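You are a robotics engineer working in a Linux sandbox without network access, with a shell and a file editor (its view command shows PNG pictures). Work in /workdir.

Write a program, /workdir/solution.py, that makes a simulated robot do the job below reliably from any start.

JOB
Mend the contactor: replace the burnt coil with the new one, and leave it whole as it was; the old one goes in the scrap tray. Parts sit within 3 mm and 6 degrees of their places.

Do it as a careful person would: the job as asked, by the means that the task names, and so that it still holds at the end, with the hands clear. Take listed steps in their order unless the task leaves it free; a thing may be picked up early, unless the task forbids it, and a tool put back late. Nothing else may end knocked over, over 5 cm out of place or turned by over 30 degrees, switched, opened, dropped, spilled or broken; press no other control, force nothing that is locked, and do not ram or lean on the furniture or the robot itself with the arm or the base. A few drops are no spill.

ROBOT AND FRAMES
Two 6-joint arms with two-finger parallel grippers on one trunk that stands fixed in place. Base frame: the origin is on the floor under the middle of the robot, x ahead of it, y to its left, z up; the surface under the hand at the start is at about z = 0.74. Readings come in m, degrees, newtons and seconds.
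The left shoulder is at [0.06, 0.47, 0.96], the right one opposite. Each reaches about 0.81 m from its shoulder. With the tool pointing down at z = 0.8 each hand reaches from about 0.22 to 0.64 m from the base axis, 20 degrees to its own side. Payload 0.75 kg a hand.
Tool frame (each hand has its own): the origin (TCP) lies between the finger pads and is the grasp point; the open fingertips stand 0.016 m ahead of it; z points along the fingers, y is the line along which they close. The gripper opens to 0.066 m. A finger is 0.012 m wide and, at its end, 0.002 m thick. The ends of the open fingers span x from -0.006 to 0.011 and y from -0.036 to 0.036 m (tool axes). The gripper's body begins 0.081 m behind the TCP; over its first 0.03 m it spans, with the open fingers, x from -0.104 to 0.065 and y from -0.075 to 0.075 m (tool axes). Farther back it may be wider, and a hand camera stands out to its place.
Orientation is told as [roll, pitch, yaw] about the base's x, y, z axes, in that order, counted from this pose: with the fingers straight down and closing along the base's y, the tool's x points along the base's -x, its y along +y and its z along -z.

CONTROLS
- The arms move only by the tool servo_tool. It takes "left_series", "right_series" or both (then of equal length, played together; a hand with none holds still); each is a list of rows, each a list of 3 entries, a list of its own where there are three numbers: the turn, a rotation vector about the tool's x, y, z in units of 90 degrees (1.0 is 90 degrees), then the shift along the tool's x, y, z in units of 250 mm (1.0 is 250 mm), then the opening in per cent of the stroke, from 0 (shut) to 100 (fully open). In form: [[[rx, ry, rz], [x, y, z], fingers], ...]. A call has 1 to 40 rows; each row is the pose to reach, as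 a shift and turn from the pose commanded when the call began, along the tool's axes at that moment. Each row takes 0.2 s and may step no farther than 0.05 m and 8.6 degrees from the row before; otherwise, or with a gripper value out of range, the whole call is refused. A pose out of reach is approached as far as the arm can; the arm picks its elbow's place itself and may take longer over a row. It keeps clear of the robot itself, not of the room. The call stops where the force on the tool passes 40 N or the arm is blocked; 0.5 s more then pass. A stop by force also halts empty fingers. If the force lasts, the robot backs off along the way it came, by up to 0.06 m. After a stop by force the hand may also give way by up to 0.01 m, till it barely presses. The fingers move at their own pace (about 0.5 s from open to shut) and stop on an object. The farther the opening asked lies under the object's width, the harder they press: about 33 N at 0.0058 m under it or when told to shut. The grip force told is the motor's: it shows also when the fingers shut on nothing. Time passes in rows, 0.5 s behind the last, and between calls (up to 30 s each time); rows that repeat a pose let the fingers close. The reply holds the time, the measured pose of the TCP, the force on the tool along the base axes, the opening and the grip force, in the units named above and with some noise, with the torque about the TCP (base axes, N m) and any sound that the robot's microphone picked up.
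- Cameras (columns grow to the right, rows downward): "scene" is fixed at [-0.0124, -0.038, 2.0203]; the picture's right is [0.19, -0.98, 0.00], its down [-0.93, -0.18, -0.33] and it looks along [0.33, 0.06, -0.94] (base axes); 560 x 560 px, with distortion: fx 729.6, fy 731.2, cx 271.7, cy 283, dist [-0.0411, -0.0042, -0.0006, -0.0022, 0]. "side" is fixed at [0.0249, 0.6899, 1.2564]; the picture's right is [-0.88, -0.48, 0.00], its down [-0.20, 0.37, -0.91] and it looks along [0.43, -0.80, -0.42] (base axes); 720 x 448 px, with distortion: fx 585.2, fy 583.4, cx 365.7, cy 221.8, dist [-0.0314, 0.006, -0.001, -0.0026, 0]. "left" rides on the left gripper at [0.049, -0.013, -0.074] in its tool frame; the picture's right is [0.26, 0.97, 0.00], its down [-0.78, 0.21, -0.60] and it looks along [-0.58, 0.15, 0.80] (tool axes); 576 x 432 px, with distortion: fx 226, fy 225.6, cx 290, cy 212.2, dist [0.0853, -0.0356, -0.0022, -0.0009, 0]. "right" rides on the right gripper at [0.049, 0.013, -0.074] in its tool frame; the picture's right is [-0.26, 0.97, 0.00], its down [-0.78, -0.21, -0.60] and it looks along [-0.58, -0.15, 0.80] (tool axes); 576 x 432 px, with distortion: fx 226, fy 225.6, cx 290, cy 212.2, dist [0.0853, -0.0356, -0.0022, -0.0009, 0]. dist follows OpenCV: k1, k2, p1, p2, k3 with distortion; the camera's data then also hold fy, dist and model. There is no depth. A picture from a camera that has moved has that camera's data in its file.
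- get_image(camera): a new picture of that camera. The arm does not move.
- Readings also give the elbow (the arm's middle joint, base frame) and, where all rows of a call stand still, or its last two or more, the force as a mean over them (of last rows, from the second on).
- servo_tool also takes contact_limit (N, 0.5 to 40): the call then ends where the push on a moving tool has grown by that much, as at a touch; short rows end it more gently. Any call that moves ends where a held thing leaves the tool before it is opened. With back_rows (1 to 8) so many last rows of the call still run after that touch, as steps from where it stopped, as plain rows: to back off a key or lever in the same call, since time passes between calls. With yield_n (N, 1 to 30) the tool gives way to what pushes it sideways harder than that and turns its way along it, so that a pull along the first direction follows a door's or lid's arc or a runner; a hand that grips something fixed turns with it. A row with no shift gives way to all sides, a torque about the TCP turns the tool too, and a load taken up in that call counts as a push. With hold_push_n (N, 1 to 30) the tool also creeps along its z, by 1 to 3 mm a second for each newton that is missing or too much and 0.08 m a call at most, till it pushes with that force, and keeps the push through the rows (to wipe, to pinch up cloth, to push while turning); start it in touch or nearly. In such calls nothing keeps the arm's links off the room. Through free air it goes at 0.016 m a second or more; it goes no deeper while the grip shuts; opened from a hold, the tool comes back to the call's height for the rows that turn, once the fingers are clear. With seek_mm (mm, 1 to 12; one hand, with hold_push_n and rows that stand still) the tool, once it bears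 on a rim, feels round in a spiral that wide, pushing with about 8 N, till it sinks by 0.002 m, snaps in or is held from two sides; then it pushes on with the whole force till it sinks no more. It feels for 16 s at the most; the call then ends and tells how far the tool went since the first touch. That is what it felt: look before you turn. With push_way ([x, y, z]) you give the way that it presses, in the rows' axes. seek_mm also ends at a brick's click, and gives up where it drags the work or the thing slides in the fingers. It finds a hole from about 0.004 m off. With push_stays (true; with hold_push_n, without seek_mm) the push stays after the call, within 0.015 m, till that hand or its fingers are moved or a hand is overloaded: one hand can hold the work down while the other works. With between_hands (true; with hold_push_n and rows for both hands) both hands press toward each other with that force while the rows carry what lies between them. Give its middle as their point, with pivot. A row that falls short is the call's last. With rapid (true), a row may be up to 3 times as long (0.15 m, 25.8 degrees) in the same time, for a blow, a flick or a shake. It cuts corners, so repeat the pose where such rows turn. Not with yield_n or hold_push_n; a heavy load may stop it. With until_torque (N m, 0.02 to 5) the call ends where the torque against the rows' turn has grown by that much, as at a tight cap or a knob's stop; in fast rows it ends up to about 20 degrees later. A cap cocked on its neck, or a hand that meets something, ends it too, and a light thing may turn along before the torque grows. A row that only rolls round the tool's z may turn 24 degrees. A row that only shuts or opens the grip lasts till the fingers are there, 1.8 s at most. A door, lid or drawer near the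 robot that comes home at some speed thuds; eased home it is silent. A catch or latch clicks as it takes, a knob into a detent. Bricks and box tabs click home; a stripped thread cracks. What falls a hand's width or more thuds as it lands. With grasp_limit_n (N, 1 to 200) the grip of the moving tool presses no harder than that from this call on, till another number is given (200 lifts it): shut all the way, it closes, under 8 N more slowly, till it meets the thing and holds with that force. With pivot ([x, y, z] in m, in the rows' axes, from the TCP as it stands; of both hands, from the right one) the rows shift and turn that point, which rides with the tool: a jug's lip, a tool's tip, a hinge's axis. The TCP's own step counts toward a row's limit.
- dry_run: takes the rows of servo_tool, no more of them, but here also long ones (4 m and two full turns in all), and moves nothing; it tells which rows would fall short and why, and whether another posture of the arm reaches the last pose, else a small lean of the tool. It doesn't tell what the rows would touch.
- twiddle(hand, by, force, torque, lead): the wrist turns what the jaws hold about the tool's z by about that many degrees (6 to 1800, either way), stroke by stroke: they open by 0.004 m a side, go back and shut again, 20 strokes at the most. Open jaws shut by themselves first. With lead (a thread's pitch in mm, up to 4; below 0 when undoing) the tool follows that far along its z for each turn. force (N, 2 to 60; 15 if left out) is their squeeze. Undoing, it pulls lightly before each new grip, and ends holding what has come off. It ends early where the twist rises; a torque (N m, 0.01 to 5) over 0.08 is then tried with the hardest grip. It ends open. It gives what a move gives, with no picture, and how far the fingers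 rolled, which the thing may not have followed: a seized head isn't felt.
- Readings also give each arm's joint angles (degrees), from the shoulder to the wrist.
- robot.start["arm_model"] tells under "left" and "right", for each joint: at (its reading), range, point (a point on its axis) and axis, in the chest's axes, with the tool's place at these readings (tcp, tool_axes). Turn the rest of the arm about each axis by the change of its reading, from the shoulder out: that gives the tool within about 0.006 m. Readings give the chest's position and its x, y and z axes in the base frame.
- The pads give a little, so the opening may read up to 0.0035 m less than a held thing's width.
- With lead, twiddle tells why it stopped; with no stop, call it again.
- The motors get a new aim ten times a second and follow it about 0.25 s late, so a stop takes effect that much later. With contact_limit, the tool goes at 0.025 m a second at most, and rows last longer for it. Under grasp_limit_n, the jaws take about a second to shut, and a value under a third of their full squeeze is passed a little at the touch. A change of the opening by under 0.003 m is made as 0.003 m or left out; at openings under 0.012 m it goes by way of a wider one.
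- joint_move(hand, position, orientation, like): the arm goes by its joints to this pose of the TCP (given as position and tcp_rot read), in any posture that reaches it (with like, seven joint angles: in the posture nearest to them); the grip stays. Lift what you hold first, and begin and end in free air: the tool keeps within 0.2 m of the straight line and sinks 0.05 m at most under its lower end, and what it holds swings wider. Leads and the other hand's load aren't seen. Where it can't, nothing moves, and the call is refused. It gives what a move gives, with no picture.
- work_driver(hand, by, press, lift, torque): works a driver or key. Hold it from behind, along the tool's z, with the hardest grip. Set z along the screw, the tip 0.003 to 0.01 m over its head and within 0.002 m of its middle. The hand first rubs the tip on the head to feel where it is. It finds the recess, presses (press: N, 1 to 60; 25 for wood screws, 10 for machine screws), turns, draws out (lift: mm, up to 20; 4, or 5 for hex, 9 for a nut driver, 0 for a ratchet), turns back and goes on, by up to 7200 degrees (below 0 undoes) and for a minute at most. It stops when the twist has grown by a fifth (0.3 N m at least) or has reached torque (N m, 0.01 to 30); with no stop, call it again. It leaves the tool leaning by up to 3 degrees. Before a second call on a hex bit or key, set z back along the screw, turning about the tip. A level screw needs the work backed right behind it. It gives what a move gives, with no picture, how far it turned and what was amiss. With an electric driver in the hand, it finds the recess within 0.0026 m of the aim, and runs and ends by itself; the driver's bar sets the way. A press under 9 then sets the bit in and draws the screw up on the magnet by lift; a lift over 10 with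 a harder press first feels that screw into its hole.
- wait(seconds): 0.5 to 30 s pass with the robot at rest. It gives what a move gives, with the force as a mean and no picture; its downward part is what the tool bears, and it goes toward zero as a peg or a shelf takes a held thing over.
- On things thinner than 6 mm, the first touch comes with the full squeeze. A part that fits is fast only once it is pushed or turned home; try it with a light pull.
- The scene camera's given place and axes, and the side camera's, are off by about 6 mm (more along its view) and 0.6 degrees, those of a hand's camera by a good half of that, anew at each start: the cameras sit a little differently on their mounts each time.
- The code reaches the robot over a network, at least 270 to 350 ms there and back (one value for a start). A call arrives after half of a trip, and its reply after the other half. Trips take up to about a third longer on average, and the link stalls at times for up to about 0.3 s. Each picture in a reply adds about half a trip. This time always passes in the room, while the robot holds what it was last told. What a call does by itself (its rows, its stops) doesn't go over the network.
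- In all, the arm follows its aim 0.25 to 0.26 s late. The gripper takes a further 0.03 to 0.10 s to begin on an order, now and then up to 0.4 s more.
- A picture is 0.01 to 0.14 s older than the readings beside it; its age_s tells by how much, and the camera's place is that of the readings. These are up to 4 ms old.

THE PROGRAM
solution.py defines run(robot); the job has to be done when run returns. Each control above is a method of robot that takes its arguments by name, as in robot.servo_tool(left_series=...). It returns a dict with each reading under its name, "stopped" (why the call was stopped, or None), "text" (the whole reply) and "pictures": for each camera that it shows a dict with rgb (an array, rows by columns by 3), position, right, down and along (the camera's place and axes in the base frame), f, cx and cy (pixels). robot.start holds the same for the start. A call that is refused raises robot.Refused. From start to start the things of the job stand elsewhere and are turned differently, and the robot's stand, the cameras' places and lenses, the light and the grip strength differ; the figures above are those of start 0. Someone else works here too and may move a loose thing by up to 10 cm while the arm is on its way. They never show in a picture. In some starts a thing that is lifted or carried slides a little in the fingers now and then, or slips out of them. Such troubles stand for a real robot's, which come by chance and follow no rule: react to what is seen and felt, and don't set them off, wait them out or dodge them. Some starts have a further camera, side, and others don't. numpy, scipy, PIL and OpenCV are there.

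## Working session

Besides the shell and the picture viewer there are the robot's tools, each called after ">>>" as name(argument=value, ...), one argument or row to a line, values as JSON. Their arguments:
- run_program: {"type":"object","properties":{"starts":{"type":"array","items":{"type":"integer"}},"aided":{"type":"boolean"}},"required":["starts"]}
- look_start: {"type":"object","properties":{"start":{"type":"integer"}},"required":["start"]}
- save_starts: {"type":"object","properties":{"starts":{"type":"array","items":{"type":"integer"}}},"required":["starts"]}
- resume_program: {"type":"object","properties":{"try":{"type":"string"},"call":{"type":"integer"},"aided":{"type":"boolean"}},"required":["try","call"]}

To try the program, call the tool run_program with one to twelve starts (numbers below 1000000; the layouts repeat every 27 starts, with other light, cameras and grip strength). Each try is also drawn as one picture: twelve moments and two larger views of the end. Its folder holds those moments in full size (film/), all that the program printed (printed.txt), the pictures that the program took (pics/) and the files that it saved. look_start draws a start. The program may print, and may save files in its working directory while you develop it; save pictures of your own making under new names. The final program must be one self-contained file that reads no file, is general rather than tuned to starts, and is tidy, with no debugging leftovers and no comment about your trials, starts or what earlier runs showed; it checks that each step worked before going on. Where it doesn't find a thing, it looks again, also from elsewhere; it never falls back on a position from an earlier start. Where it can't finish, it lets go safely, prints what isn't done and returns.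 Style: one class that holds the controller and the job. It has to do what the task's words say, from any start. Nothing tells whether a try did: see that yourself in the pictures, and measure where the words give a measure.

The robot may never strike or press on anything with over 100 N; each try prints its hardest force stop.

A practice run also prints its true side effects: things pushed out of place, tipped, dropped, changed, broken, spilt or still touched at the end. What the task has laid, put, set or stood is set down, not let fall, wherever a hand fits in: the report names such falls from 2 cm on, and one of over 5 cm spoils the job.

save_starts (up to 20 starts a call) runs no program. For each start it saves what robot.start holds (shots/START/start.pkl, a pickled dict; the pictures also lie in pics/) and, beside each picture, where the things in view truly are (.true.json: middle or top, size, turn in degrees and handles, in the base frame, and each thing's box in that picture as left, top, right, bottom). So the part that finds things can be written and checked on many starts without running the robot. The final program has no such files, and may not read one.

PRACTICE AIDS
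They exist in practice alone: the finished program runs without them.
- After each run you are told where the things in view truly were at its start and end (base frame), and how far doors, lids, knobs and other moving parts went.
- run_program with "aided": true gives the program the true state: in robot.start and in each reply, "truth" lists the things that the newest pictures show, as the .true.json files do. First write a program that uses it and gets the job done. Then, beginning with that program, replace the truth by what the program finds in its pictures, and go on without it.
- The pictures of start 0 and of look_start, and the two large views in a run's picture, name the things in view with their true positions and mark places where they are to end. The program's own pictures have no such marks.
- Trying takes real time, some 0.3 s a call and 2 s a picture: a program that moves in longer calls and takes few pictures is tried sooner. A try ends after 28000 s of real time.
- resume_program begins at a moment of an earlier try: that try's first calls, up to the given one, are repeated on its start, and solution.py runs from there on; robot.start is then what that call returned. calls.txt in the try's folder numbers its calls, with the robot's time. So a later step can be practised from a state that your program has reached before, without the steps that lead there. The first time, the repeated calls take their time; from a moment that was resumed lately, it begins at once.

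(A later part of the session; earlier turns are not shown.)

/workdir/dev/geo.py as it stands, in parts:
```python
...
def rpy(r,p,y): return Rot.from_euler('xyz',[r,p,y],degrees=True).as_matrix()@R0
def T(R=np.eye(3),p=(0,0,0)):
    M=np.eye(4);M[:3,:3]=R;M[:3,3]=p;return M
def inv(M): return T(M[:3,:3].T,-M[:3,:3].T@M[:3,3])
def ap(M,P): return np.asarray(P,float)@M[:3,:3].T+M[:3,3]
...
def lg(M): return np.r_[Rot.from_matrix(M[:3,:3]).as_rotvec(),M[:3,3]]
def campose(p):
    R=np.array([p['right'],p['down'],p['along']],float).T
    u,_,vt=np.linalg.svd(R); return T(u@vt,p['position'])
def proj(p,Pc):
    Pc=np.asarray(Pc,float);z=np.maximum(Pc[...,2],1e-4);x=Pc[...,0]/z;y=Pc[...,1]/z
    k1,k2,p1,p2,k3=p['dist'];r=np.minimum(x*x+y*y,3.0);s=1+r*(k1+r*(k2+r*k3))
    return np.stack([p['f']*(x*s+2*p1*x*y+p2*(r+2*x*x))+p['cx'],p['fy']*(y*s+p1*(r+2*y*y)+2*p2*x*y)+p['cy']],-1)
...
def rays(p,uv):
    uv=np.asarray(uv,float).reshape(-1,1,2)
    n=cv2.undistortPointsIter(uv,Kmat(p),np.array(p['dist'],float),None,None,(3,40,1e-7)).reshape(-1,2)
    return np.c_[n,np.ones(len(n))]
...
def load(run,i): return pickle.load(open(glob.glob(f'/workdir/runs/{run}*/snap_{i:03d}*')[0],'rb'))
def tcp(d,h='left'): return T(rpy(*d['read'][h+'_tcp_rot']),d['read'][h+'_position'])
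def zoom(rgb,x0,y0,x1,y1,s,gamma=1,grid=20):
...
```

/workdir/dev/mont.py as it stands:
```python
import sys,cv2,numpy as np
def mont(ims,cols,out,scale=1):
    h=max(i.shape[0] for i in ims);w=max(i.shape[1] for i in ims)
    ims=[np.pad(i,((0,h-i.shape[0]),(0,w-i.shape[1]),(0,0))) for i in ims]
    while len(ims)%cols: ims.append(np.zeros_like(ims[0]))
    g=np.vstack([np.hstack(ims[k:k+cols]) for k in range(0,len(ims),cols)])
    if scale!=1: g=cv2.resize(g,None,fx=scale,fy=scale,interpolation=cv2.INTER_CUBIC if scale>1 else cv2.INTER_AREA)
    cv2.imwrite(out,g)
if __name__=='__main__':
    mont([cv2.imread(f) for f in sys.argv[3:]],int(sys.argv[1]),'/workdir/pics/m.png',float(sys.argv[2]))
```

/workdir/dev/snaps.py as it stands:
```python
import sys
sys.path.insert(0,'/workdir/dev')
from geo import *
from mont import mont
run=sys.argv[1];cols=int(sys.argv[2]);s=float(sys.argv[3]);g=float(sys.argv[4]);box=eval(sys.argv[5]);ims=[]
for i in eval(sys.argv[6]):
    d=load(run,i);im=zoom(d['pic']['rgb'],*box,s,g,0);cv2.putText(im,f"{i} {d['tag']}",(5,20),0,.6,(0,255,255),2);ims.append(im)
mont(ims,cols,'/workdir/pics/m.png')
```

View /workdir/pics/m.png

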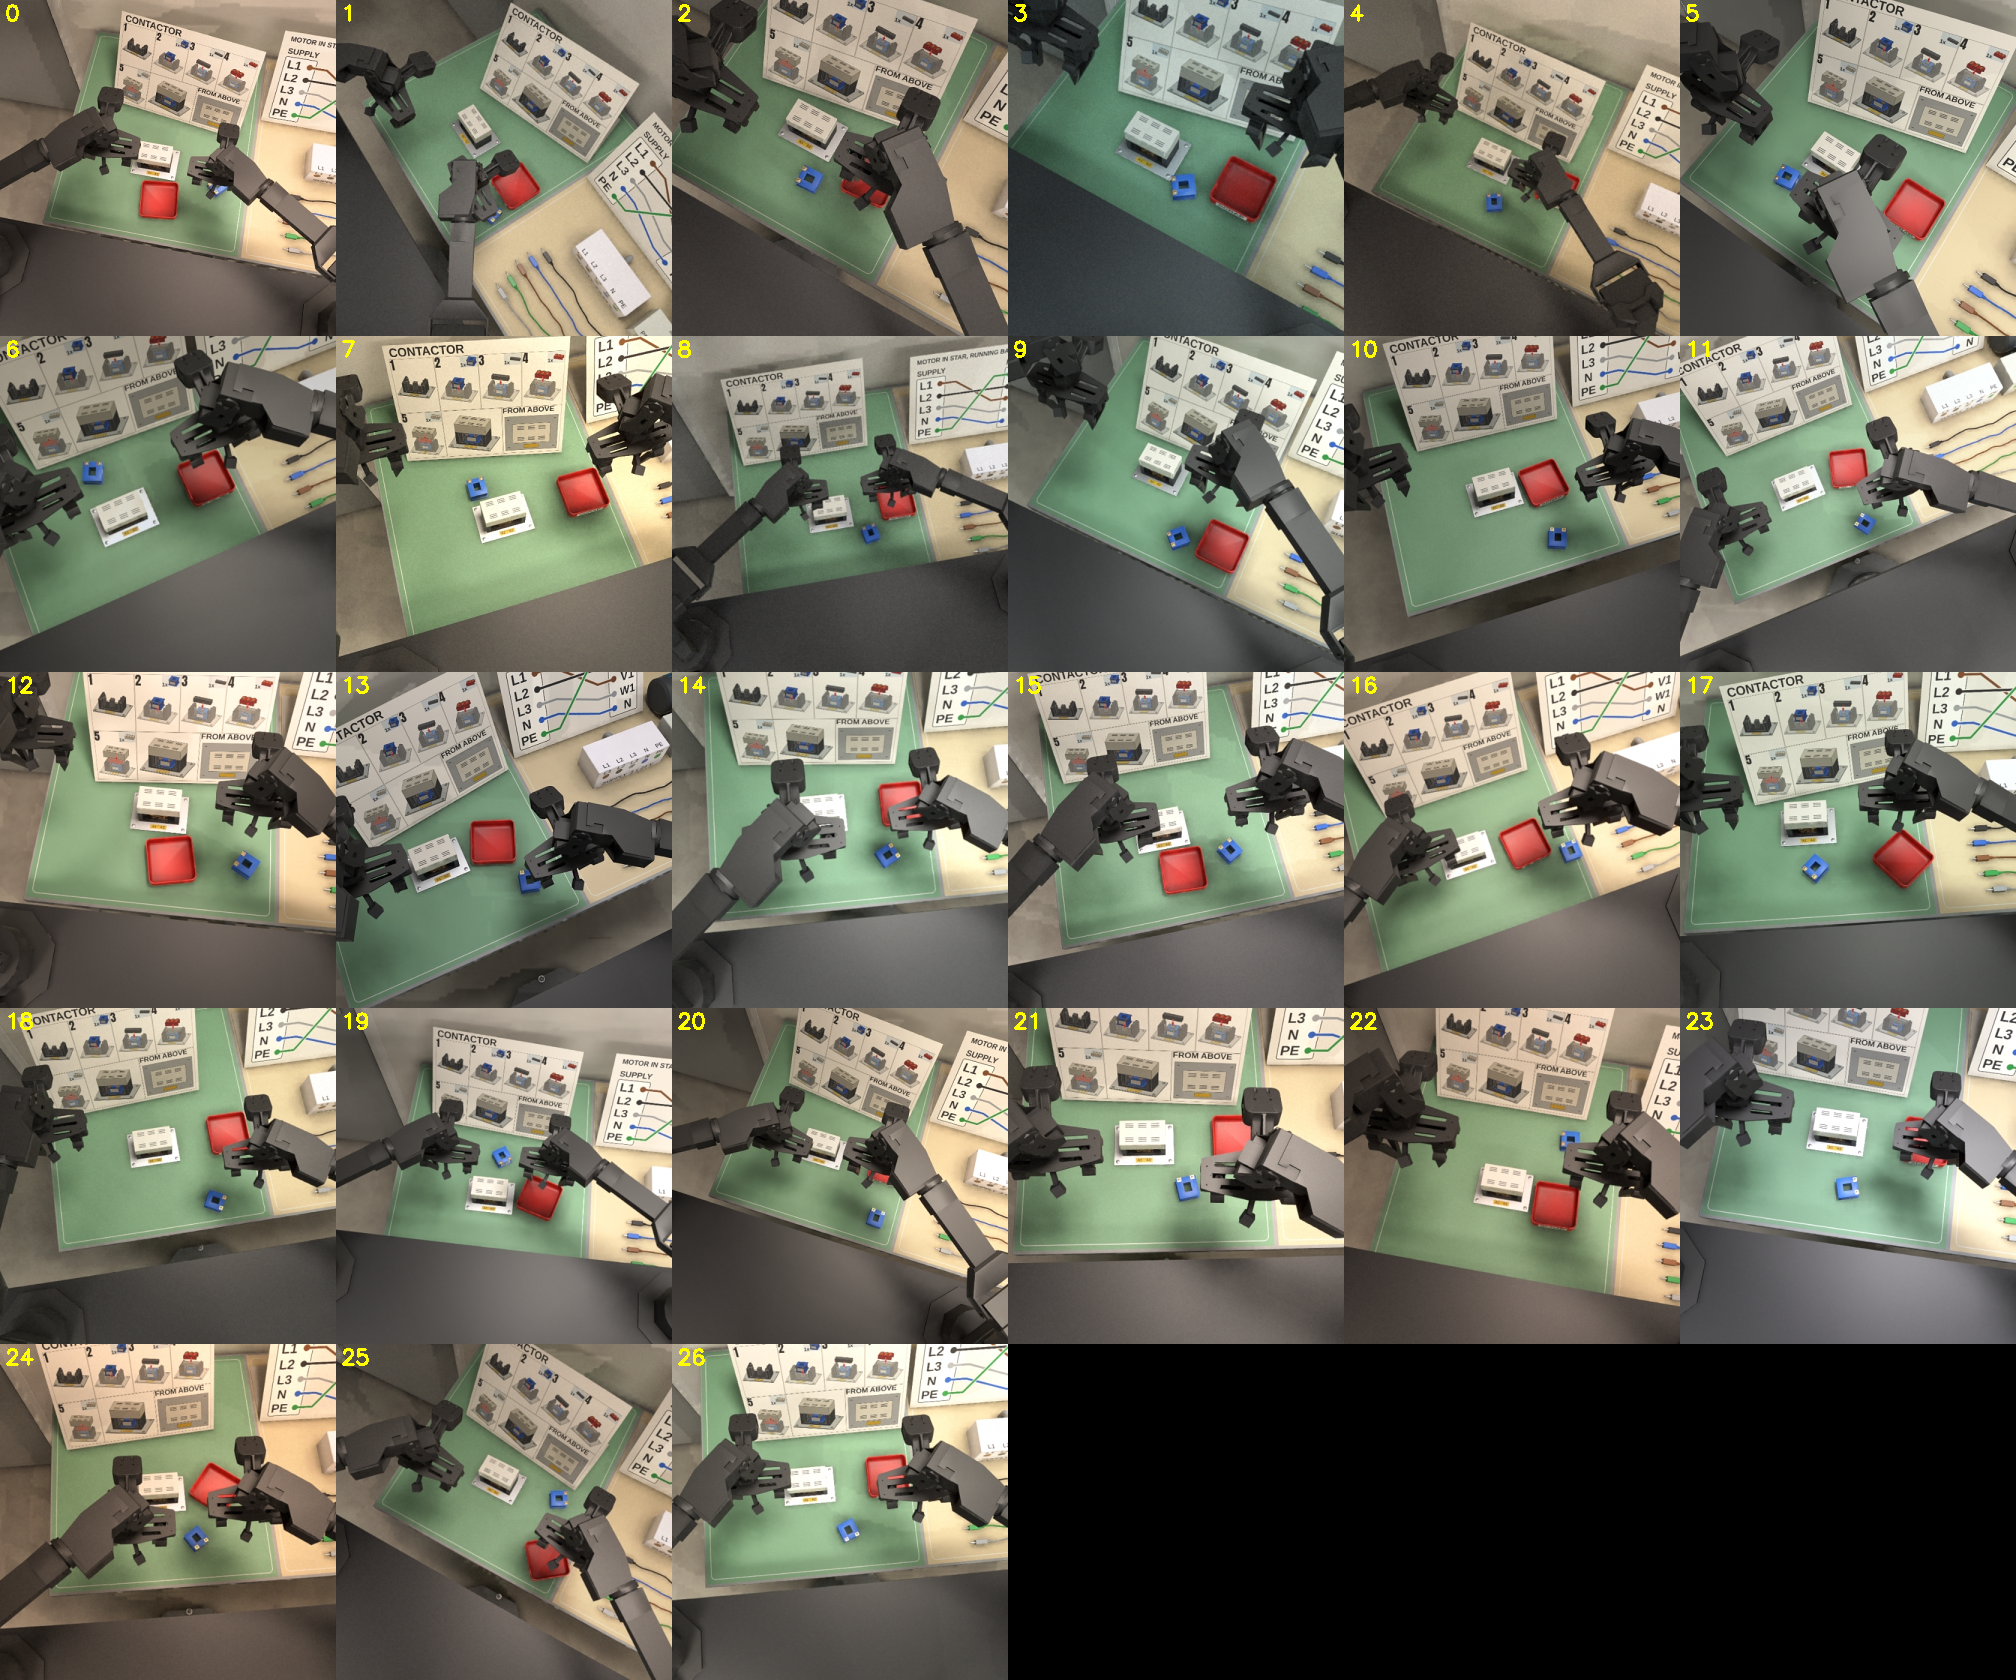

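```bash
cd /workdir; ls runs/006_start4 | tr '\n' ' '; python3 dev/snaps.py 006 4 0.85 0.8 "(0,0,576,432)" "[1,3,4,13,15,24,35,37,46,57,68,77]"
```

```text
calls.txt film film.png pics printed.txt snap_000_left_hover.pkl snap_001_left_hover.pkl snap_002_left_coverpre.pkl snap_003_left_covergrip.pkl snap_004_left_coverlift.pkl snap_005_left_coverlift.pkl snap_006_left_coverdown.pkl snap_007_left_coverdown.pkl snap_008_left_coverrel.pkl snap_009_left_coveroff.pkl snap_010_left_hover.pkl snap_011_left_hover.pkl snap_012_left_carrierpre.pkl snap_013_left_carriergrip.pkl snap_014_left_carrierlift.pkl snap_015_left_carrierlift.pkl snap_016_left_carrierdown.pkl snap_017_left_carrierdown.pkl snap_018_left_carrierrel.pkl snap_019_left_carrieroff.pkl snap_020_left_carrieroff.pkl snap_021_left_carrieroff.pkl snap_022_left_carrieroff.pkl snap_023_left_nocarrier.pkl snap_024_left_nocarrier.pkl snap_025_left_nocarrier.pkl snap_026_left_nocarrier.pkl snap_027_left_nocarrier.pkl snap_028_left_nocarrier.pkl snap_029_left_nocarrier.pkl snap_030_left_nocarrier.pkl snap_031_left_nocarrier.pkl snap_032_left_hover.pkl snap_033_left_hover.pkl snap_034_left_armaturepre.pkl snap_035_left_armaturegrip.pkl snap_036_left_armaturelift.pkl snap_037_left_armaturelift.pkl snap_038_left_armaturedown.pkl snap_039_left_armaturedown.pkl snap_040_left_armaturerel.pkl snap_041_left_armatureoff.pkl snap_042_left_armatureoff.pkl snap_043_left_armatureoff.pkl snap_044_left_armatureoff.pkl snap_045_left_noarmature.pkl snap_046_left_noarmature.pkl snap_047_left_noarmature.pkl snap_048_left_noarmature.pkl snap_049_left_noarmature.pkl snap_050_left_noarmature.pkl snap_051_left_noarmature.pkl snap_052_left_noarmature.pkl snap_053_left_noarmature.pkl snap_054_left_hover.pkl snap_055_left_hover.pkl snap_056_left_coilpre.pkl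 snap_057_left_coilgrip.pkl snap_058_left_coillift.pkl snap_059_left_coillift.pkl snap_060_left_coildown.pkl snap_061_left_coildown.pkl snap_062_left_coilrel.pkl snap_063_left_coiloff.pkl snap_064_left_coiloff.pkl snap_065_left_coiloff.pkl snap_066_left_coiloff.pkl snap_067_left_nocoil.pkl snap_068_left_nocoil.pkl snap_069_left_nocoil.pkl snap_070_left_nocoil.pkl snap_071_left_nocoil.pkl snap_072_left_nocoil.pkl snap_073_left_nocoil.pkl snap_074_left_nocoil.pkl snap_075_left_nocoil.pkl snap_076_left_new.pkl snap_077_left_new.pkl snap_078_left_new.pkl snap_079_left_new.pkl snap_080_left_new.pkl snap_081_scene_end.pkl snap_082_side_end.pkl solution.py 
```

View /workdir/pics/m.png

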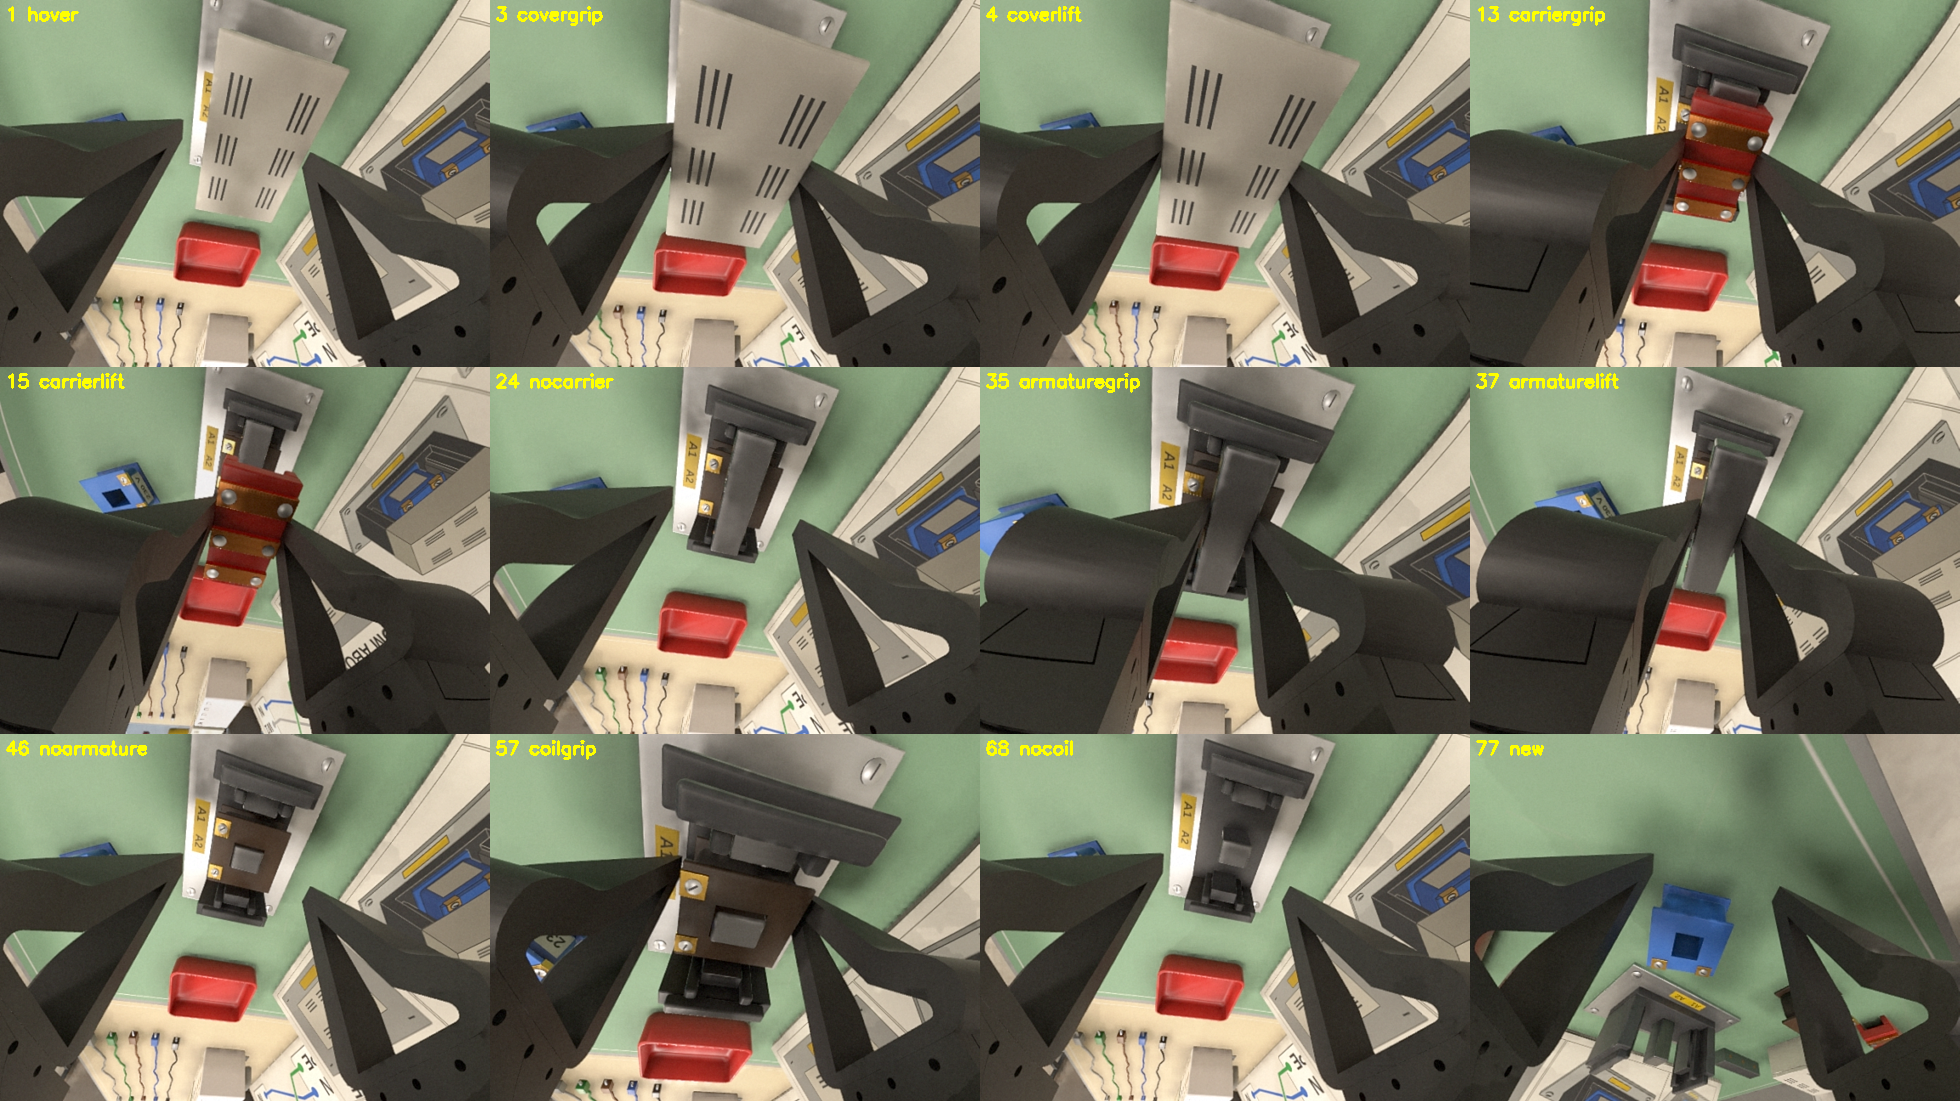

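```bash
cd /workdir; python3 - <<'E'
import sys
sys.path.insert(0,'dev')
from geo import *
from mont import mont
ims=[]
for i in (6,8):
    d=load('007',i);print(d['tag'],d['read']['left_grip_width'],{k:v for k,v in d['pic'].items() if k!='rgb'})
    ims.append(zoom(d['pic']['rgb'],0,90,576,432,3,.5,20))
mont(ims,1,'pics/m.png')
E
sed -n 1,80p runs/007_start4/printed.txt | cut -c1-230
```

```text
g100 0.066 {'position': array([0.3344, 0.2754, 0.8674]), 'right': array([ 0.9712,  0.2339, -0.0447]), 'down': array([ 0.2157, -0.7849,  0.5809]), 'along': array([ 0.1008, -0.5739, -0.8127]), 'f': 226.0, 'cx': 290.0, 'cy': 212.2, 'fy': 225.6, 'dist': array([ 0.0853, -0.0356, -0.0022, -0.0009,  0.    ]), 'model': 'radial', 'age_s': 0.049}
g50 0.033 {'position': array([0.3338, 0.2756, 0.8658]), 'right': array([ 0.9712,  0.2335, -0.0474]), 'down': array([ 0.2172, -0.7856,  0.5794]), 'along': array([ 0.0979, -0.573 , -0.8137]), 'f': 226.0, 'cx': 290.0, 'cy': 212.2, 'fy': 225.6, 'dist': array([ 0.0853, -0.0356, -0.0022, -0.0009,  0.    ]), 'model': 'radial', 'age_s': 0.034}
fing 100 0.066 0.1 None
fing 75 0.05 0.1 None
fing 50 0.033 0.1 None
fing 25 0.016 0.0 None
fing 0 0.0 25.8 None
fix hover 0.89 [-0.2 -2.5  1.3] [ 0.9 -7.3  2.1] tcp [ -8.2   1.9 171.8]
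fing 100 0.066 0.1 None
fing 75 0.05 0.0 None
fing 50 0.033 0.1 None
fing 25 0.016 0.0 None
fing 0 0.0 25.7 None
a 36.3 cmd [ -9.1  120.22  15.76] rd [ -4.7 117.9  23.1] dq [-0.   -0.49 -0.85 -0.18  0.73  0.1 ] [4.6, -1.9, 4.5] [0.16, 0.42, 0.0] 
dn 37.3 cmd [ -9.1  120.22  13.76] rd [ -6.  118.1  19.5] dq [ 0.08 -0.41 -0.62 -0.22  0.55  0.2 ] [-0.9, 1.4, 4.8] [0.18, 0.46, 0.01] 
dn 38.8 cmd [ -9.1  120.22  11.76] rd [ -5.8 118.2  17.7] dq [ 0.02 -0.45 -0.59 -0.11  0.52  0.08] [0.4, -0.4, 4.5] [0.18, 0.41, 0.02] 
dn 39.9 cmd [ -9.1  120.22   9.76] rd [ -5.9 118.3  16.6] dq [ 0.05 -0.56 -0.59 -0.22  0.68  0.18] [0.5, 0.0, 8.8] [0.18, 0.4, 0.04] 
dn 40.9 cmd [ -9.1  120.22   7.76] rd [ -5.8 118.3  16.5] dq [ 0.05 -0.78 -0.61 -0.23  0.92  0.18] [0.1, 1.7, 11.7] [0.18, 0.47, 0.05] 
dn 41.9 cmd [ -9.1  120.22   5.76] rd [ -5.8 118.3  16.5] dq [ 0.05 -1.04 -0.59 -0.23  1.15  0.19] [-2.1, 3.3, 14.0] [0.19, 0.48, 0.05] 
dn 42.9 cmd [ -9.1  120.22   3.76] rd [ -5.7 118.3  16.5] dq [ 0.03 -1.35 -0.45 -0.19  1.19  0.14] [-3.4, 2.8, 17.8] [0.2, 0.54, 0.0] 
dn 44.0 cmd [ -9.1  120.22   1.76] rd [ -5.7 118.3  16.4] dq [ 0.03 -1.59 -0.43 -0.2   1.41  0.15] [-6.4, 5.3, 20.6] [0.23, 0.55, 0.06] 
dn 45.0 cmd [ -9.1  120.22  -0.24] rd [ -5.6 118.3  16.4] dq [ 0.02 -1.84 -0.43 -0.2   1.65  0.15] [-7.0, 5.6, 23.2] [0.25, 0.62, 0.0] 
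dn 46.5 cmd [ -9.1  120.22  -2.24] rd [ -5.6 118.3  16.4] dq [ 0.02 -2.09 -0.4  -0.21  1.88  0.16] [-9.2, 6.3, 24.5] [0.24, 0.52, 0.05] 
dn 47.5 cmd [ -9.1  120.22  -4.24] rd [ -5.5 118.3  16.4] dq [ 0.01 -2.34 -0.39 -0.21  2.12  0.16] [-12.0, 8.8, 30.1] [0.29, 0.69, 0.06] 
dn 48.5 cmd [ -9.1  120.22  -6.24] rd [ -5.5 118.3  16.3] dq [ 0.01 -2.59 -0.36 -0.21  2.34  0.16] [-13.6, 9.1, 33.0] [0.32, 0.63, -0.01] 
dn 49.5 cmd [ -9.1  120.22  -8.24] rd [ -5.4 118.3  16.3] dq [ 0.03 -2.88 -0.26 -0.28  2.45  0.22] [-14.9, 9.9, 34.4] [0.31, 0.66, 0.02] 
up 51.5 cmd [ -9.1  120.22  -4.24] rd [ -6.7 118.   16.6] dq [ 0.09 -2.32 -0.46 -0.13  2.49  0.09] [-0.4, -0.5, -2.9] [-0.3, -0.35, 0.02] 
up 52.6 cmd [ -9.1  120.22  -0.24] rd [ -8.  119.1  16.7] dq [ 0.11 -1.85 -0.45 -0.25  2.4   0.19] [4.4, -2.9, -4.4] [-0.08, 0.04, 0.06] 
up 53.6 cmd [ -9.1  120.22   3.76] rd [ -8.9 119.7  17. ] dq [ 0.08 -1.37 -0.49 -0.16  2.28  0.1 ] [6.1, -3.0, -8.4] [-0.33, -0.33, 0.02] 
up 54.6 cmd [ -9.1  120.22   7.76] rd [ -8.9 119.7  19.6] dq [ 0.08 -1.18 -0.52 -0.15  2.12  0.1 ] [7.2, -4.8, -8.0] [-0.31, -0.33, 0.06] 
up 55.6 cmd [ -9.1  120.22  11.76] rd [ -9.  119.7  24. ] dq [ 0.09 -1.22 -0.53 -0.15  2.17  0.1 ] [7.4, -4.4, -8.9] [-0.29, -0.32, 0.05] 
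up 56.7 cmd [ -9.1  120.22  15.76] rd [ -9.1 119.8  28.3] dq [ 0.08 -1.26 -0.52 -0.15  2.2   0.1 ] [6.5, -4.3, -8.3] [-0.32, -0.35, 0.02] 
up 57.7 cmd [ -9.1  120.22  19.76] rd [ -9.4 120.   31.4] dq [ 0.1  -1.12 -0.58 -0.2   2.26  0.05] [5.4, -2.5, -9.3] [-0.31, -0.33, 0.01] 
up 58.7 cmd [ -9.1  120.22  23.76] rd [ -9.1 119.9  36. ] dq [ 0.09 -1.12 -0.71 -0.2   2.39  0.04] [6.5, -3.5, -8.3] [-0.33, -0.34, 0.04] 
up 59.7 cmd [ -9.1  120.22  27.76] rd [ -9.2 120.3  40.5] dq [ 0.06 -1.21 -0.66 -0.2   2.42  0.  ] [4.0, -2.7, -9.8] [-0.33, -0.32, 0.04] 
up 60.8 cmd [ -9.1  120.22  31.76] rd [ -9.8 120.4  43.7] dq [ 0.07 -1.14 -0.6  -0.13  2.38 -0.03] [3.1, -2.0, -8.2] [-0.31, -0.35, 0.04] 
a 63.2 cmd [ -8.37 120.41  25.2 ] rd [ -2.3 116.6  59. ] dq [ 0.02 -3.76 -0.76 -0.15  2.74  0.28] [4.0, -2.2, 5.2] [0.15, 0.38, 0.01] 
lim 66.2 cmd [ -8.37 120.41  -4.8 ] rd [ -1.8 116.4  27. ] dq [ 0.02 -3.71 -0.4  -0.19  2.46  0.31] [-0.2, -0.5, 5.8] [0.27, 0.4, 0.05] 
None
zero 67.3 cmd [ -1.8 116.4  27. ] rd [ -1.9 116.5  26.7] dq [-0.    0.02  0.04  0.   -0.06 -0.  ] [-0.1, 0.3, 5.7] [0.2, 0.41, 0.03] 
a 69.7 cmd [ -4.86 119.36  12.94] rd [ -6.1 119.3  16.5] dq [ 0.19 -0.5   0.14 -0.28  0.51  0.2 ] [-9.2, 6.6, 14.0] [0.04, 0.08, 0.03] 
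lim 71.3 cmd [ -4.86 119.36 -17.06] rd [ -6.1 119.4  16.5] dq [ 0.1  -4.29  0.47 -0.15  4.1   0.01] [2.6, -2.3, 0.3] [-0.08, -0.23, -0.05] stopped in row 4 (left hand): the force on the tool changed by as much as was asked; the co
stopped in row 4 (left hand): the force on the tool changed by as much as was asked; the commanded pose now lies on the row's line, as far along as the tool got
zero 72.3 cmd [ -6.1 119.4  16.5] rd [ -7.5 120.2  16.7] dq [ 0.05 -0.04  0.05 -0.13  0.4   0.05] [-2.6, 1.9, -1.4] [-0.33, -0.32, 0.03] 
```

View /workdir/pics/m.png

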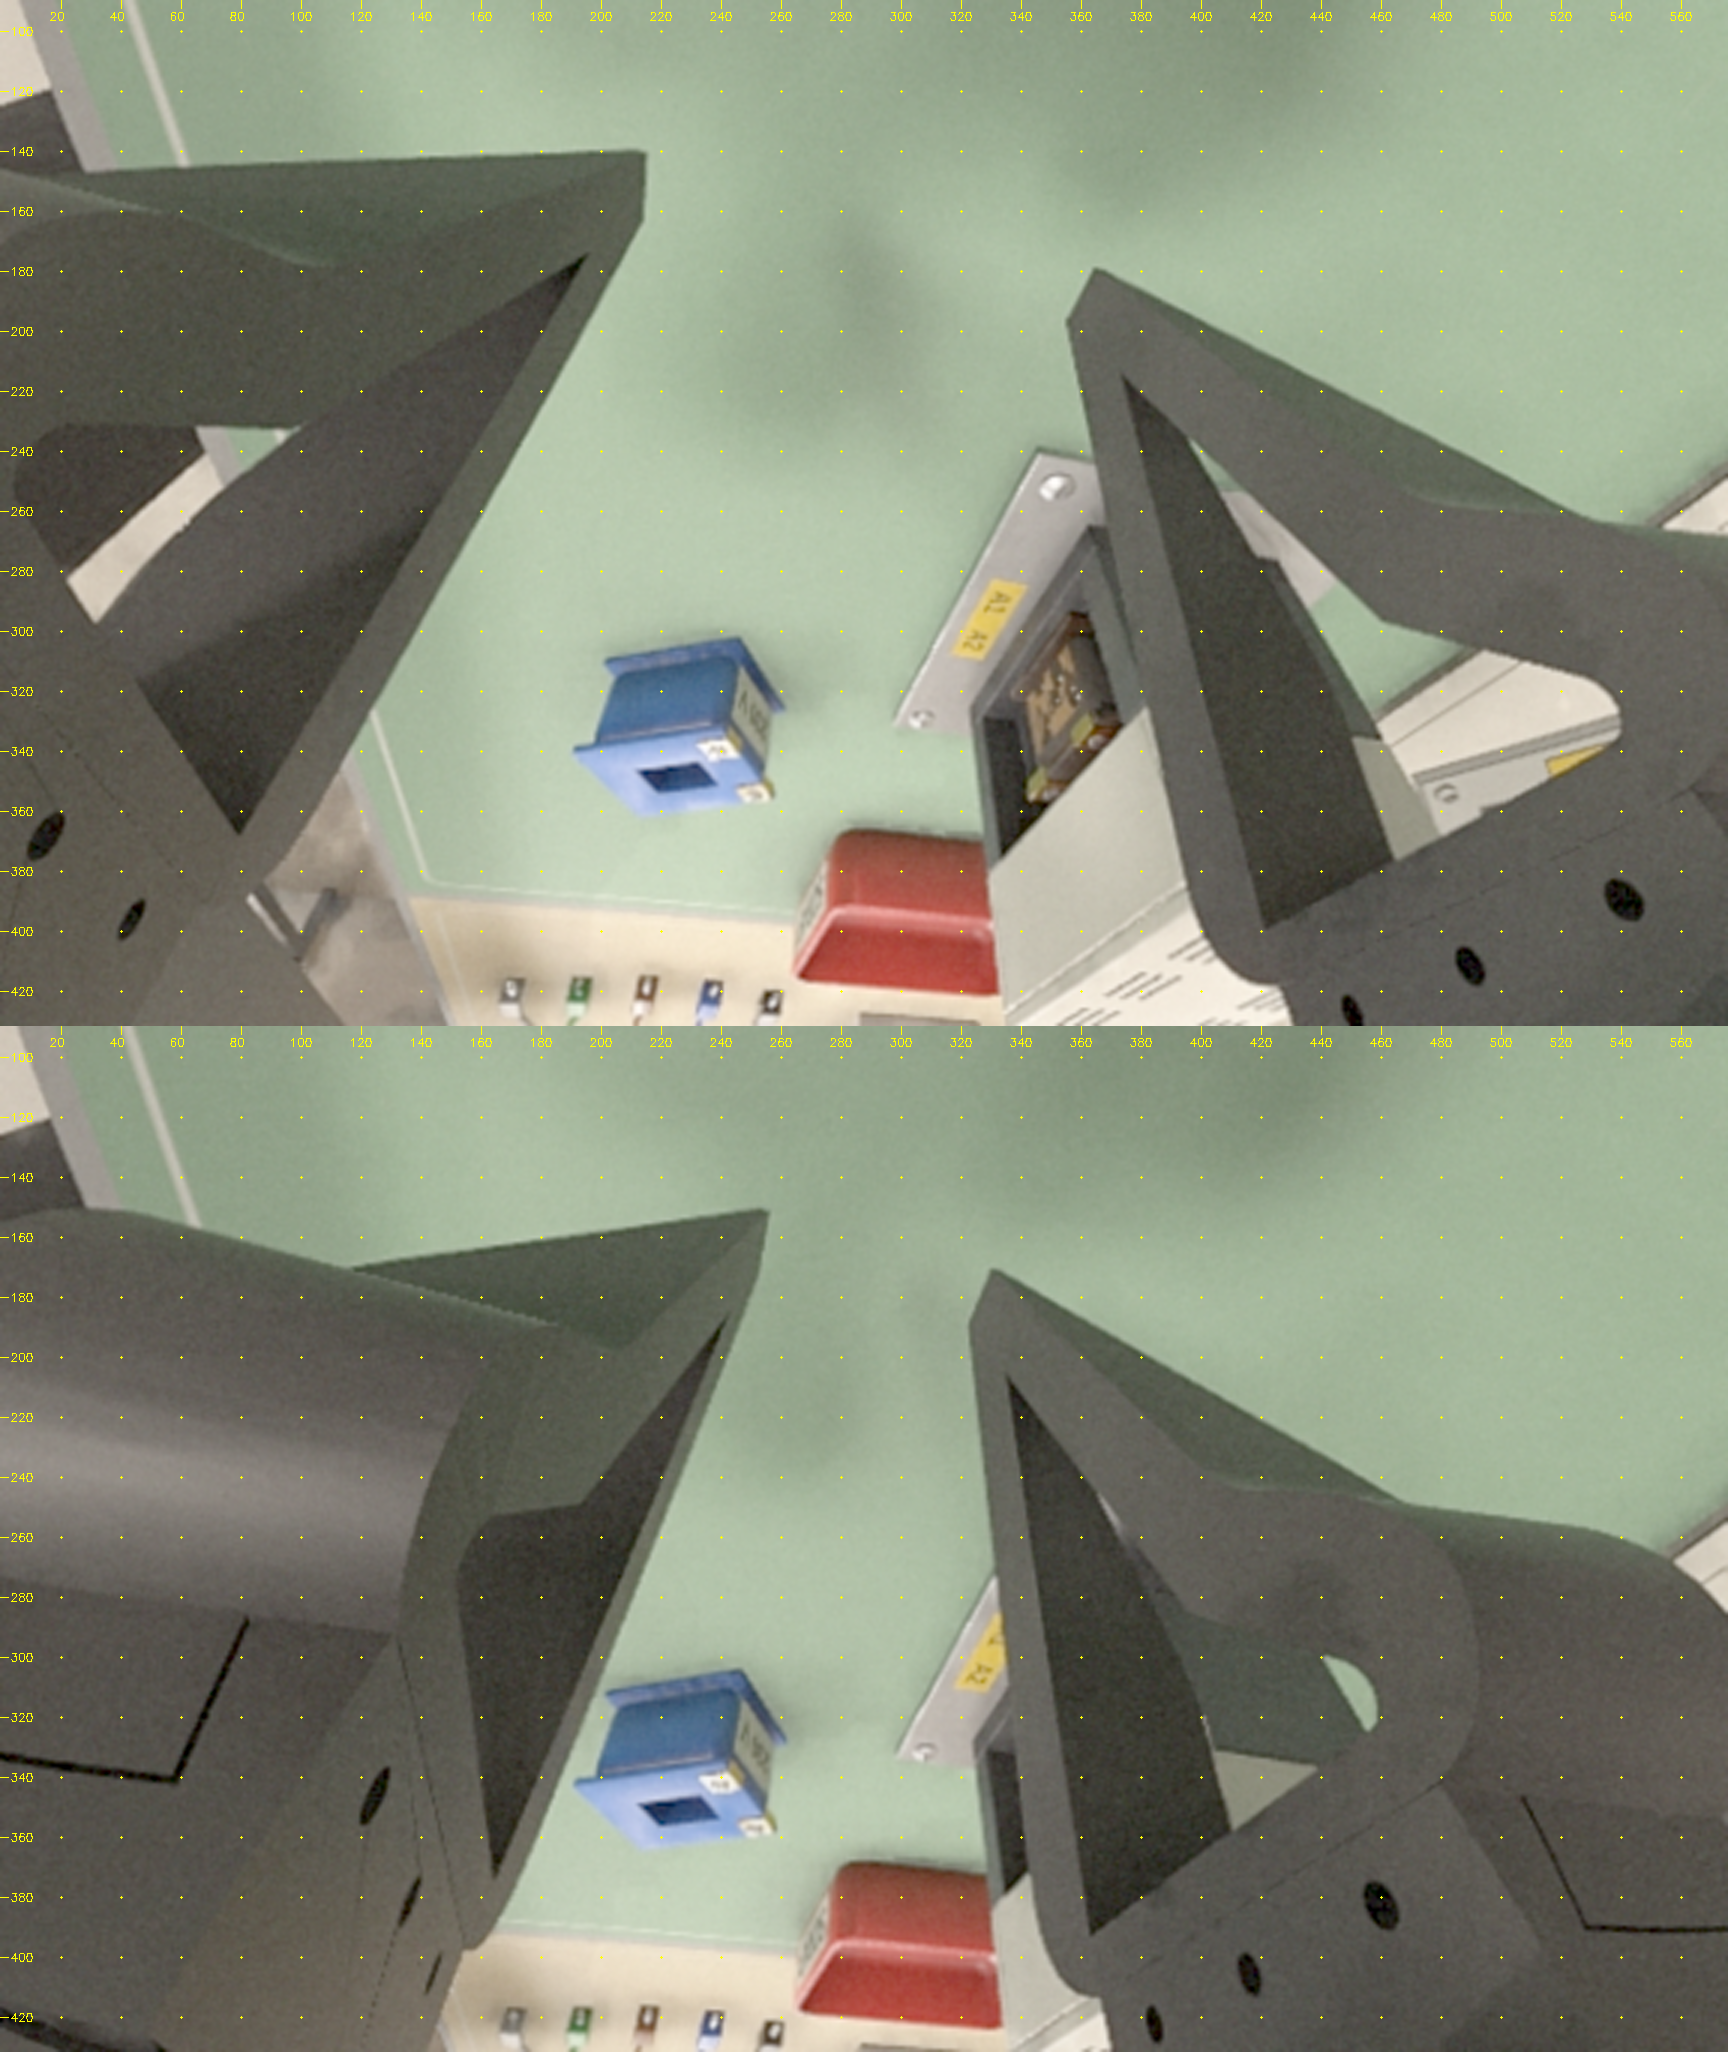

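```bash
cd /workdir; cat > dev/f1.py <<'E'
import sys
sys.path.insert(0,'dev')
from geo import *
np.set_printoptions(suppress=True,precision=2,linewidth=170)
d=load('007',6);p=d['pic']
# nominal mounts over all starts
for h in('left','right'):
    L=[]
    for s in range(27):
        st=pickle.load(open(f'shots/{s}/start.pkl','rb'));M=inv(T(rpy(*st[h+'_tcp_rot']),st[h+'_position']))@campose(st['pictures'][h])
        L.append(np.r_[np.degrees(lg(M)[:3]),M[:3,3]*1000])
    print(h,np.mean(L,0),np.std(L,0))
for i in range(6,11):
    d=load('007',i);M=inv(tcp(d))@campose(d['pic']);print(np.degrees(lg(M)[:3]),M[:3,3]*1000)
M0=inv(tcp(load('007',6)))@campose(p)
obs={'tipA':[(214.9,140.6),(364.9,178.9),(255.5,151.5),(330.5,170.5)],
'tipB':[(214.2,162.5),(355.3,196.6),(252.5,171.2),(322.5,188.8)],
'apex':[(195.9,173.9),(373.9,214.2),(241.9,186.2),(335.2,205.5)],
'bot':[(79.9,368.2),(421.2,398.2),(165.2,373.8),(362.9,391.8)],
's1':[None,(540.9,389.5),(124.5,346.2),(459.9,382.8)],
's2':[(14.9,368.2),(489.5,411.5),(136.2,381.5),(415.9,405.5)]}
ys=[-33,33,-16.5,16.5]
def res(x):
    M=T(Rot.from_rotvec([x[0],0,x[1]]).as_matrix()@M0[:3,:3],M0[:3,3]+[0,x[2]/1000,0]);r=[]
    for k,o in enumerate(obs.values()):
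        P=x[3+3*k:6+3*k]
        for y,u in zip(ys,o):
            if u: r+=list(proj(p,ap(inv(M),np.array([P[0],y+np.sign(y)*P[1],P[2]])/1000))-u)
    return r
x=np.r_[0,0,0,[0,0,0]*2,[0,0,-10],[-10,0,-60]*3]
s=least_squares(res,x);print(np.degrees(s.x[:2]),s.x[2]);print(s.x[3:].reshape(-1,3));print(np.round(s.fun,1))
E
python3 dev/f1.py
```

```text
left [-31.14 -24.01  72.45  48.74 -12.89 -74.42] [0.07 0.06 0.07 0.88 0.68 0.18]
right [-25.68 -33.38 100.81  48.56  12.92 -73.5 ] [0.08 0.07 0.07 0.27 0.23 0.29]
[-31.16 -23.86  72.39] [ 48.75 -14.13 -74.34]
[-31.15 -23.88  72.41] [ 48.73 -13.94 -74.54]
[-31.19 -23.89  72.42] [ 48.79 -14.1  -74.43]
[-31.21 -23.84  72.37] [ 48.65 -14.02 -74.6 ]
[-31.22 -23.9   72.38] [ 49.01 -13.98 -74.45]
[-0.15 -0.16] 1.413953018005277
[[  9.73   0.35  17.8 ]
 [  0.19   0.09  17.61]
 [  3.35   2.06  -0.34]
 [-15.37   7.03 -54.19]
 [ 13.5    7.99 -60.68]
 [  1.6    7.84 -60.69]]
[-0.   0.2 -0.  -0.1  0.  -0.   0.1 -0.  -0.1  0.  -0.  -0.5 -0.   0.7  0.2 -0.2 -0.2  0.4 -0.4  0.3  0.5 -1.2  0.2  0.6 -0.  -0.8  0.   0.1 -0.   0.5 -0.2  0.2  0.
  0.1 -0.   0.1 -0.  -0.2 -0.   0.3 -0.  -0.1 -0.  -0.1  0.1 -0.1]
```

```bash
cd /workdir; cat >> dev/f1.py <<'E'
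x=s.x;M=T(Rot.from_rotvec([x[0],0,x[1]]).as_matrix()@M0[:3,:3],M0[:3,3]+[0,x[2]/1000,0])
def line(pts,z0,z1,x0):
    def res(v):
        r=[]
        for y,us in zip(ys,pts):
            a=ap(inv(M),np.array([v[0],y+np.sign(y)*v[1],z0])/1000);b=ap(inv(M),np.array([v[2],y+np.sign(y)*v[3],z1])/1000)
            n=np.cross(a,b);n/=np.linalg.norm(n[:2]);r+=list(rays(p,us)@n*226)
        return r
    s=least_squares(res,x0);print(s.x,np.round(s.fun,1))
line([[(214.2,162.5),(96.2,372.8)],[(355.3,196.6),(397.8,392.8)],[(252.5,171.2),(167.8,389.2)],[(322.5,188.8),(346.8,392.5)]],17.7,-50,[0,0,-20,5])
line([[(211.5,139.5),(29.5,146.8)],[(364.9,178.9),(527.8,262.2)],[(252.8,150.5),(116.8,170.2)],[(330.5,170.5),(467.8,248.2)]],17.7,-30,[10,2,20,20])
# ring outline on the inner face of the right finger, half open
z=lambda u,v:((u/3-.5),(v-1026)/3+89.5)
for u,v in[(1120,1420),(1200,1480),(1300,1490),(1400,1520),(1460,1590),(1478,1680),(1460,1760),(1070,1995)]:
    r=rays(p,z(u,v))[0]@M[:3,:3].T
    for y in(16.5+4,16.5+7): print((M[:3,3]+r*(y/1000-M[1,3])/r[1])*1000,end=' ')
    print()
E
python3 dev/f1.py | tail -11; python3 dev/snaps.py 007 5 0.66 0.5 "(0,0,576,432)" "[0,1,2,3,4,6,7,8,9,10]"
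```

```text
  0.1 -0.   0.1 -0.  -0.2 -0.   0.3 -0.  -0.1 -0.  -0.1  0.1 -0.1]
[ -0.11   0.18 -23.06   6.44] [-0.1  0.3 -0.1  0.6  0.1 -0.4  0.1 -0.6]
[ 8.99  3.66 19.29 22.56] [ 0.6  0.4  0.1  0.2 -0.2 -0.2  0.5  0. ]
[ 15.92  20.5  -24.24] [ 12.96  23.5  -19.72] 
[ 20.46  20.5  -36.87] [ 17.91  23.5  -33.49] 
[ 26.53  20.5  -43.83] [ 24.53  23.5  -41.07] 
[ 30.03  20.5  -49.41] [ 28.34  23.5  -47.16] 
[ 30.04  20.5  -53.74] [ 28.35  23.5  -51.88] 
[ 28.02  20.5  -57.03] [ 26.15  23.5  -55.47] 
[ 25.05  20.5  -59.1 ] [ 22.91  23.5  -57.72] 
[-15.02  20.5  -58.33] [-20.78  23.5  -56.89] 
```

View /workdir/pics/m.png

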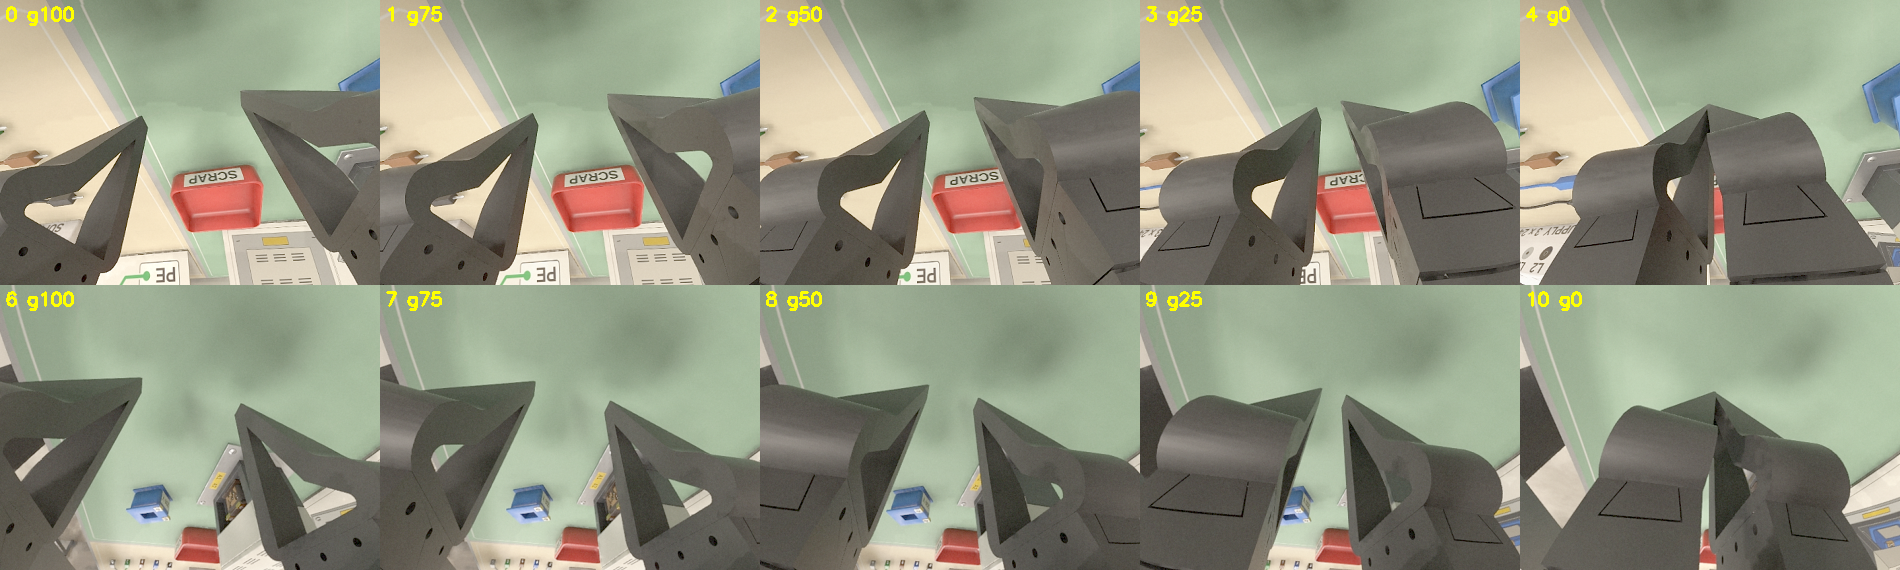

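```bash
cd /workdir; grep -n "" runs/006_start4/printed.txt | grep -n -i -B14 -A14 "coilgrip" | cut -c1-250 | head -50; sed -n '/^def run/,$p' runs/006_start4/solution.py | head -50; python3 dev/snaps.py 006 3 1.1 0.55 "(0,0,576,432)" "[56,57,58,69,71,73]"
```

```text
def run(robot):
    x=Y(robot);np.set_printoptions(suppress=True,linewidth=200,precision=3)
    Tr={t['name']:t for t in robot.start['truth'] if 'centre' in t}
    c=np.array(Tr['arc cover']['centre']);c[2]=.74;W=T(p=c)
    def at(dx,dy,z,yaw=-90,r=0,pi=0): return T(rpy(r,pi,yaw),c+[dx,dy,z])
    def tr(o):
        for t in o['truth']:
            if 'plug' not in t['name'] and 'tray' not in t['name'] and 'leaf' not in t['name']: print('   T',t['name'],t['centre'],t['yaw'],t['tilt'],t['foot_top_z'])
    x.move('right',[0.30,-0.30,1.0],rpy(0,0,0))
    L='left'
    def go(*a,**k): x.go(L,*a,quiet=True,**k)
    views=[(0,.03,.13,-90),(0,0,.10,-90),(0,.03,.085,-90),(-.03,0,.10,-45),(-.03,0,.095,0),(-.06,0,.06,0),(-.02,0,.10,45),(0,-.01,.10,90),(0,.0,.13,0)]
    for name,zg,foot,spot,m in (('cover',.077,.052,(-.05,.2),WHOLE),('carrier',.072,.053,(-.15,.2),OPEN),('armature',.064,.046,(.03,.15),OPEN),('coil',.036,.012,(-.13,.08),OPEN)):
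        go(at(-.01,.01,.17));x.fix(W,m,'hover')
        go(at(0,0,.11),2);x.fix(W,m,'hover',0)
        go(at(0,0,zg),2,step=.01);x.snap(L,name+'pre')
        x.fing(L,0);x.snap(L,name+'grip')
        go(at(0,0,zg+.02),step=.01);x.snap(L,name+'lift')
        go(at(0,0,.15),step=.01);x.snap(L,name+'lift')
        go(at(*spot,.15));z=zg-foot
        go(at(*spot,z+.02),2);x.snap(L,name+'down')
        go(at(*spot,z-.004),1,step=.005);x.snap(L,name+'down')
        x.fing(L,100);x.snap(L,name+'rel')
        go(at(*spot,.06));tr(x.snap(L,name+'off'))
        if name!='cover':
            for dx,dy,z,yaw in ((0,.04,.05,-90),(-.03,0,.05,-20),(0,0,.05,40)):
                go(at(spot[0]+dx,spot[1]+dy,z,yaw));x.snap(L,name+'off')
        go(at(*spot,.15))
        if name!='cover':
            for k,(dx,dy,z,yaw) in enumerate(views):
                go(at(dx,dy,z,yaw));o=x.snap(L,'no'+name)
            go(at(0,0,.15,0))
    go(at(-.121,-.064,.15,29));
    for z,yaw,d in ((.06,29,0),(.04,29,.04),(.05,-30,.03),(.05,-90,.03),(.06,100,.03)):
        G=at(-.121,-.064,z,yaw)@T(p=(d,0,0));go(G);x.snap(L,'new')
    go(at(-.1,.1,.2,0));x.snap('scene','end');x.snap('side','end')
```

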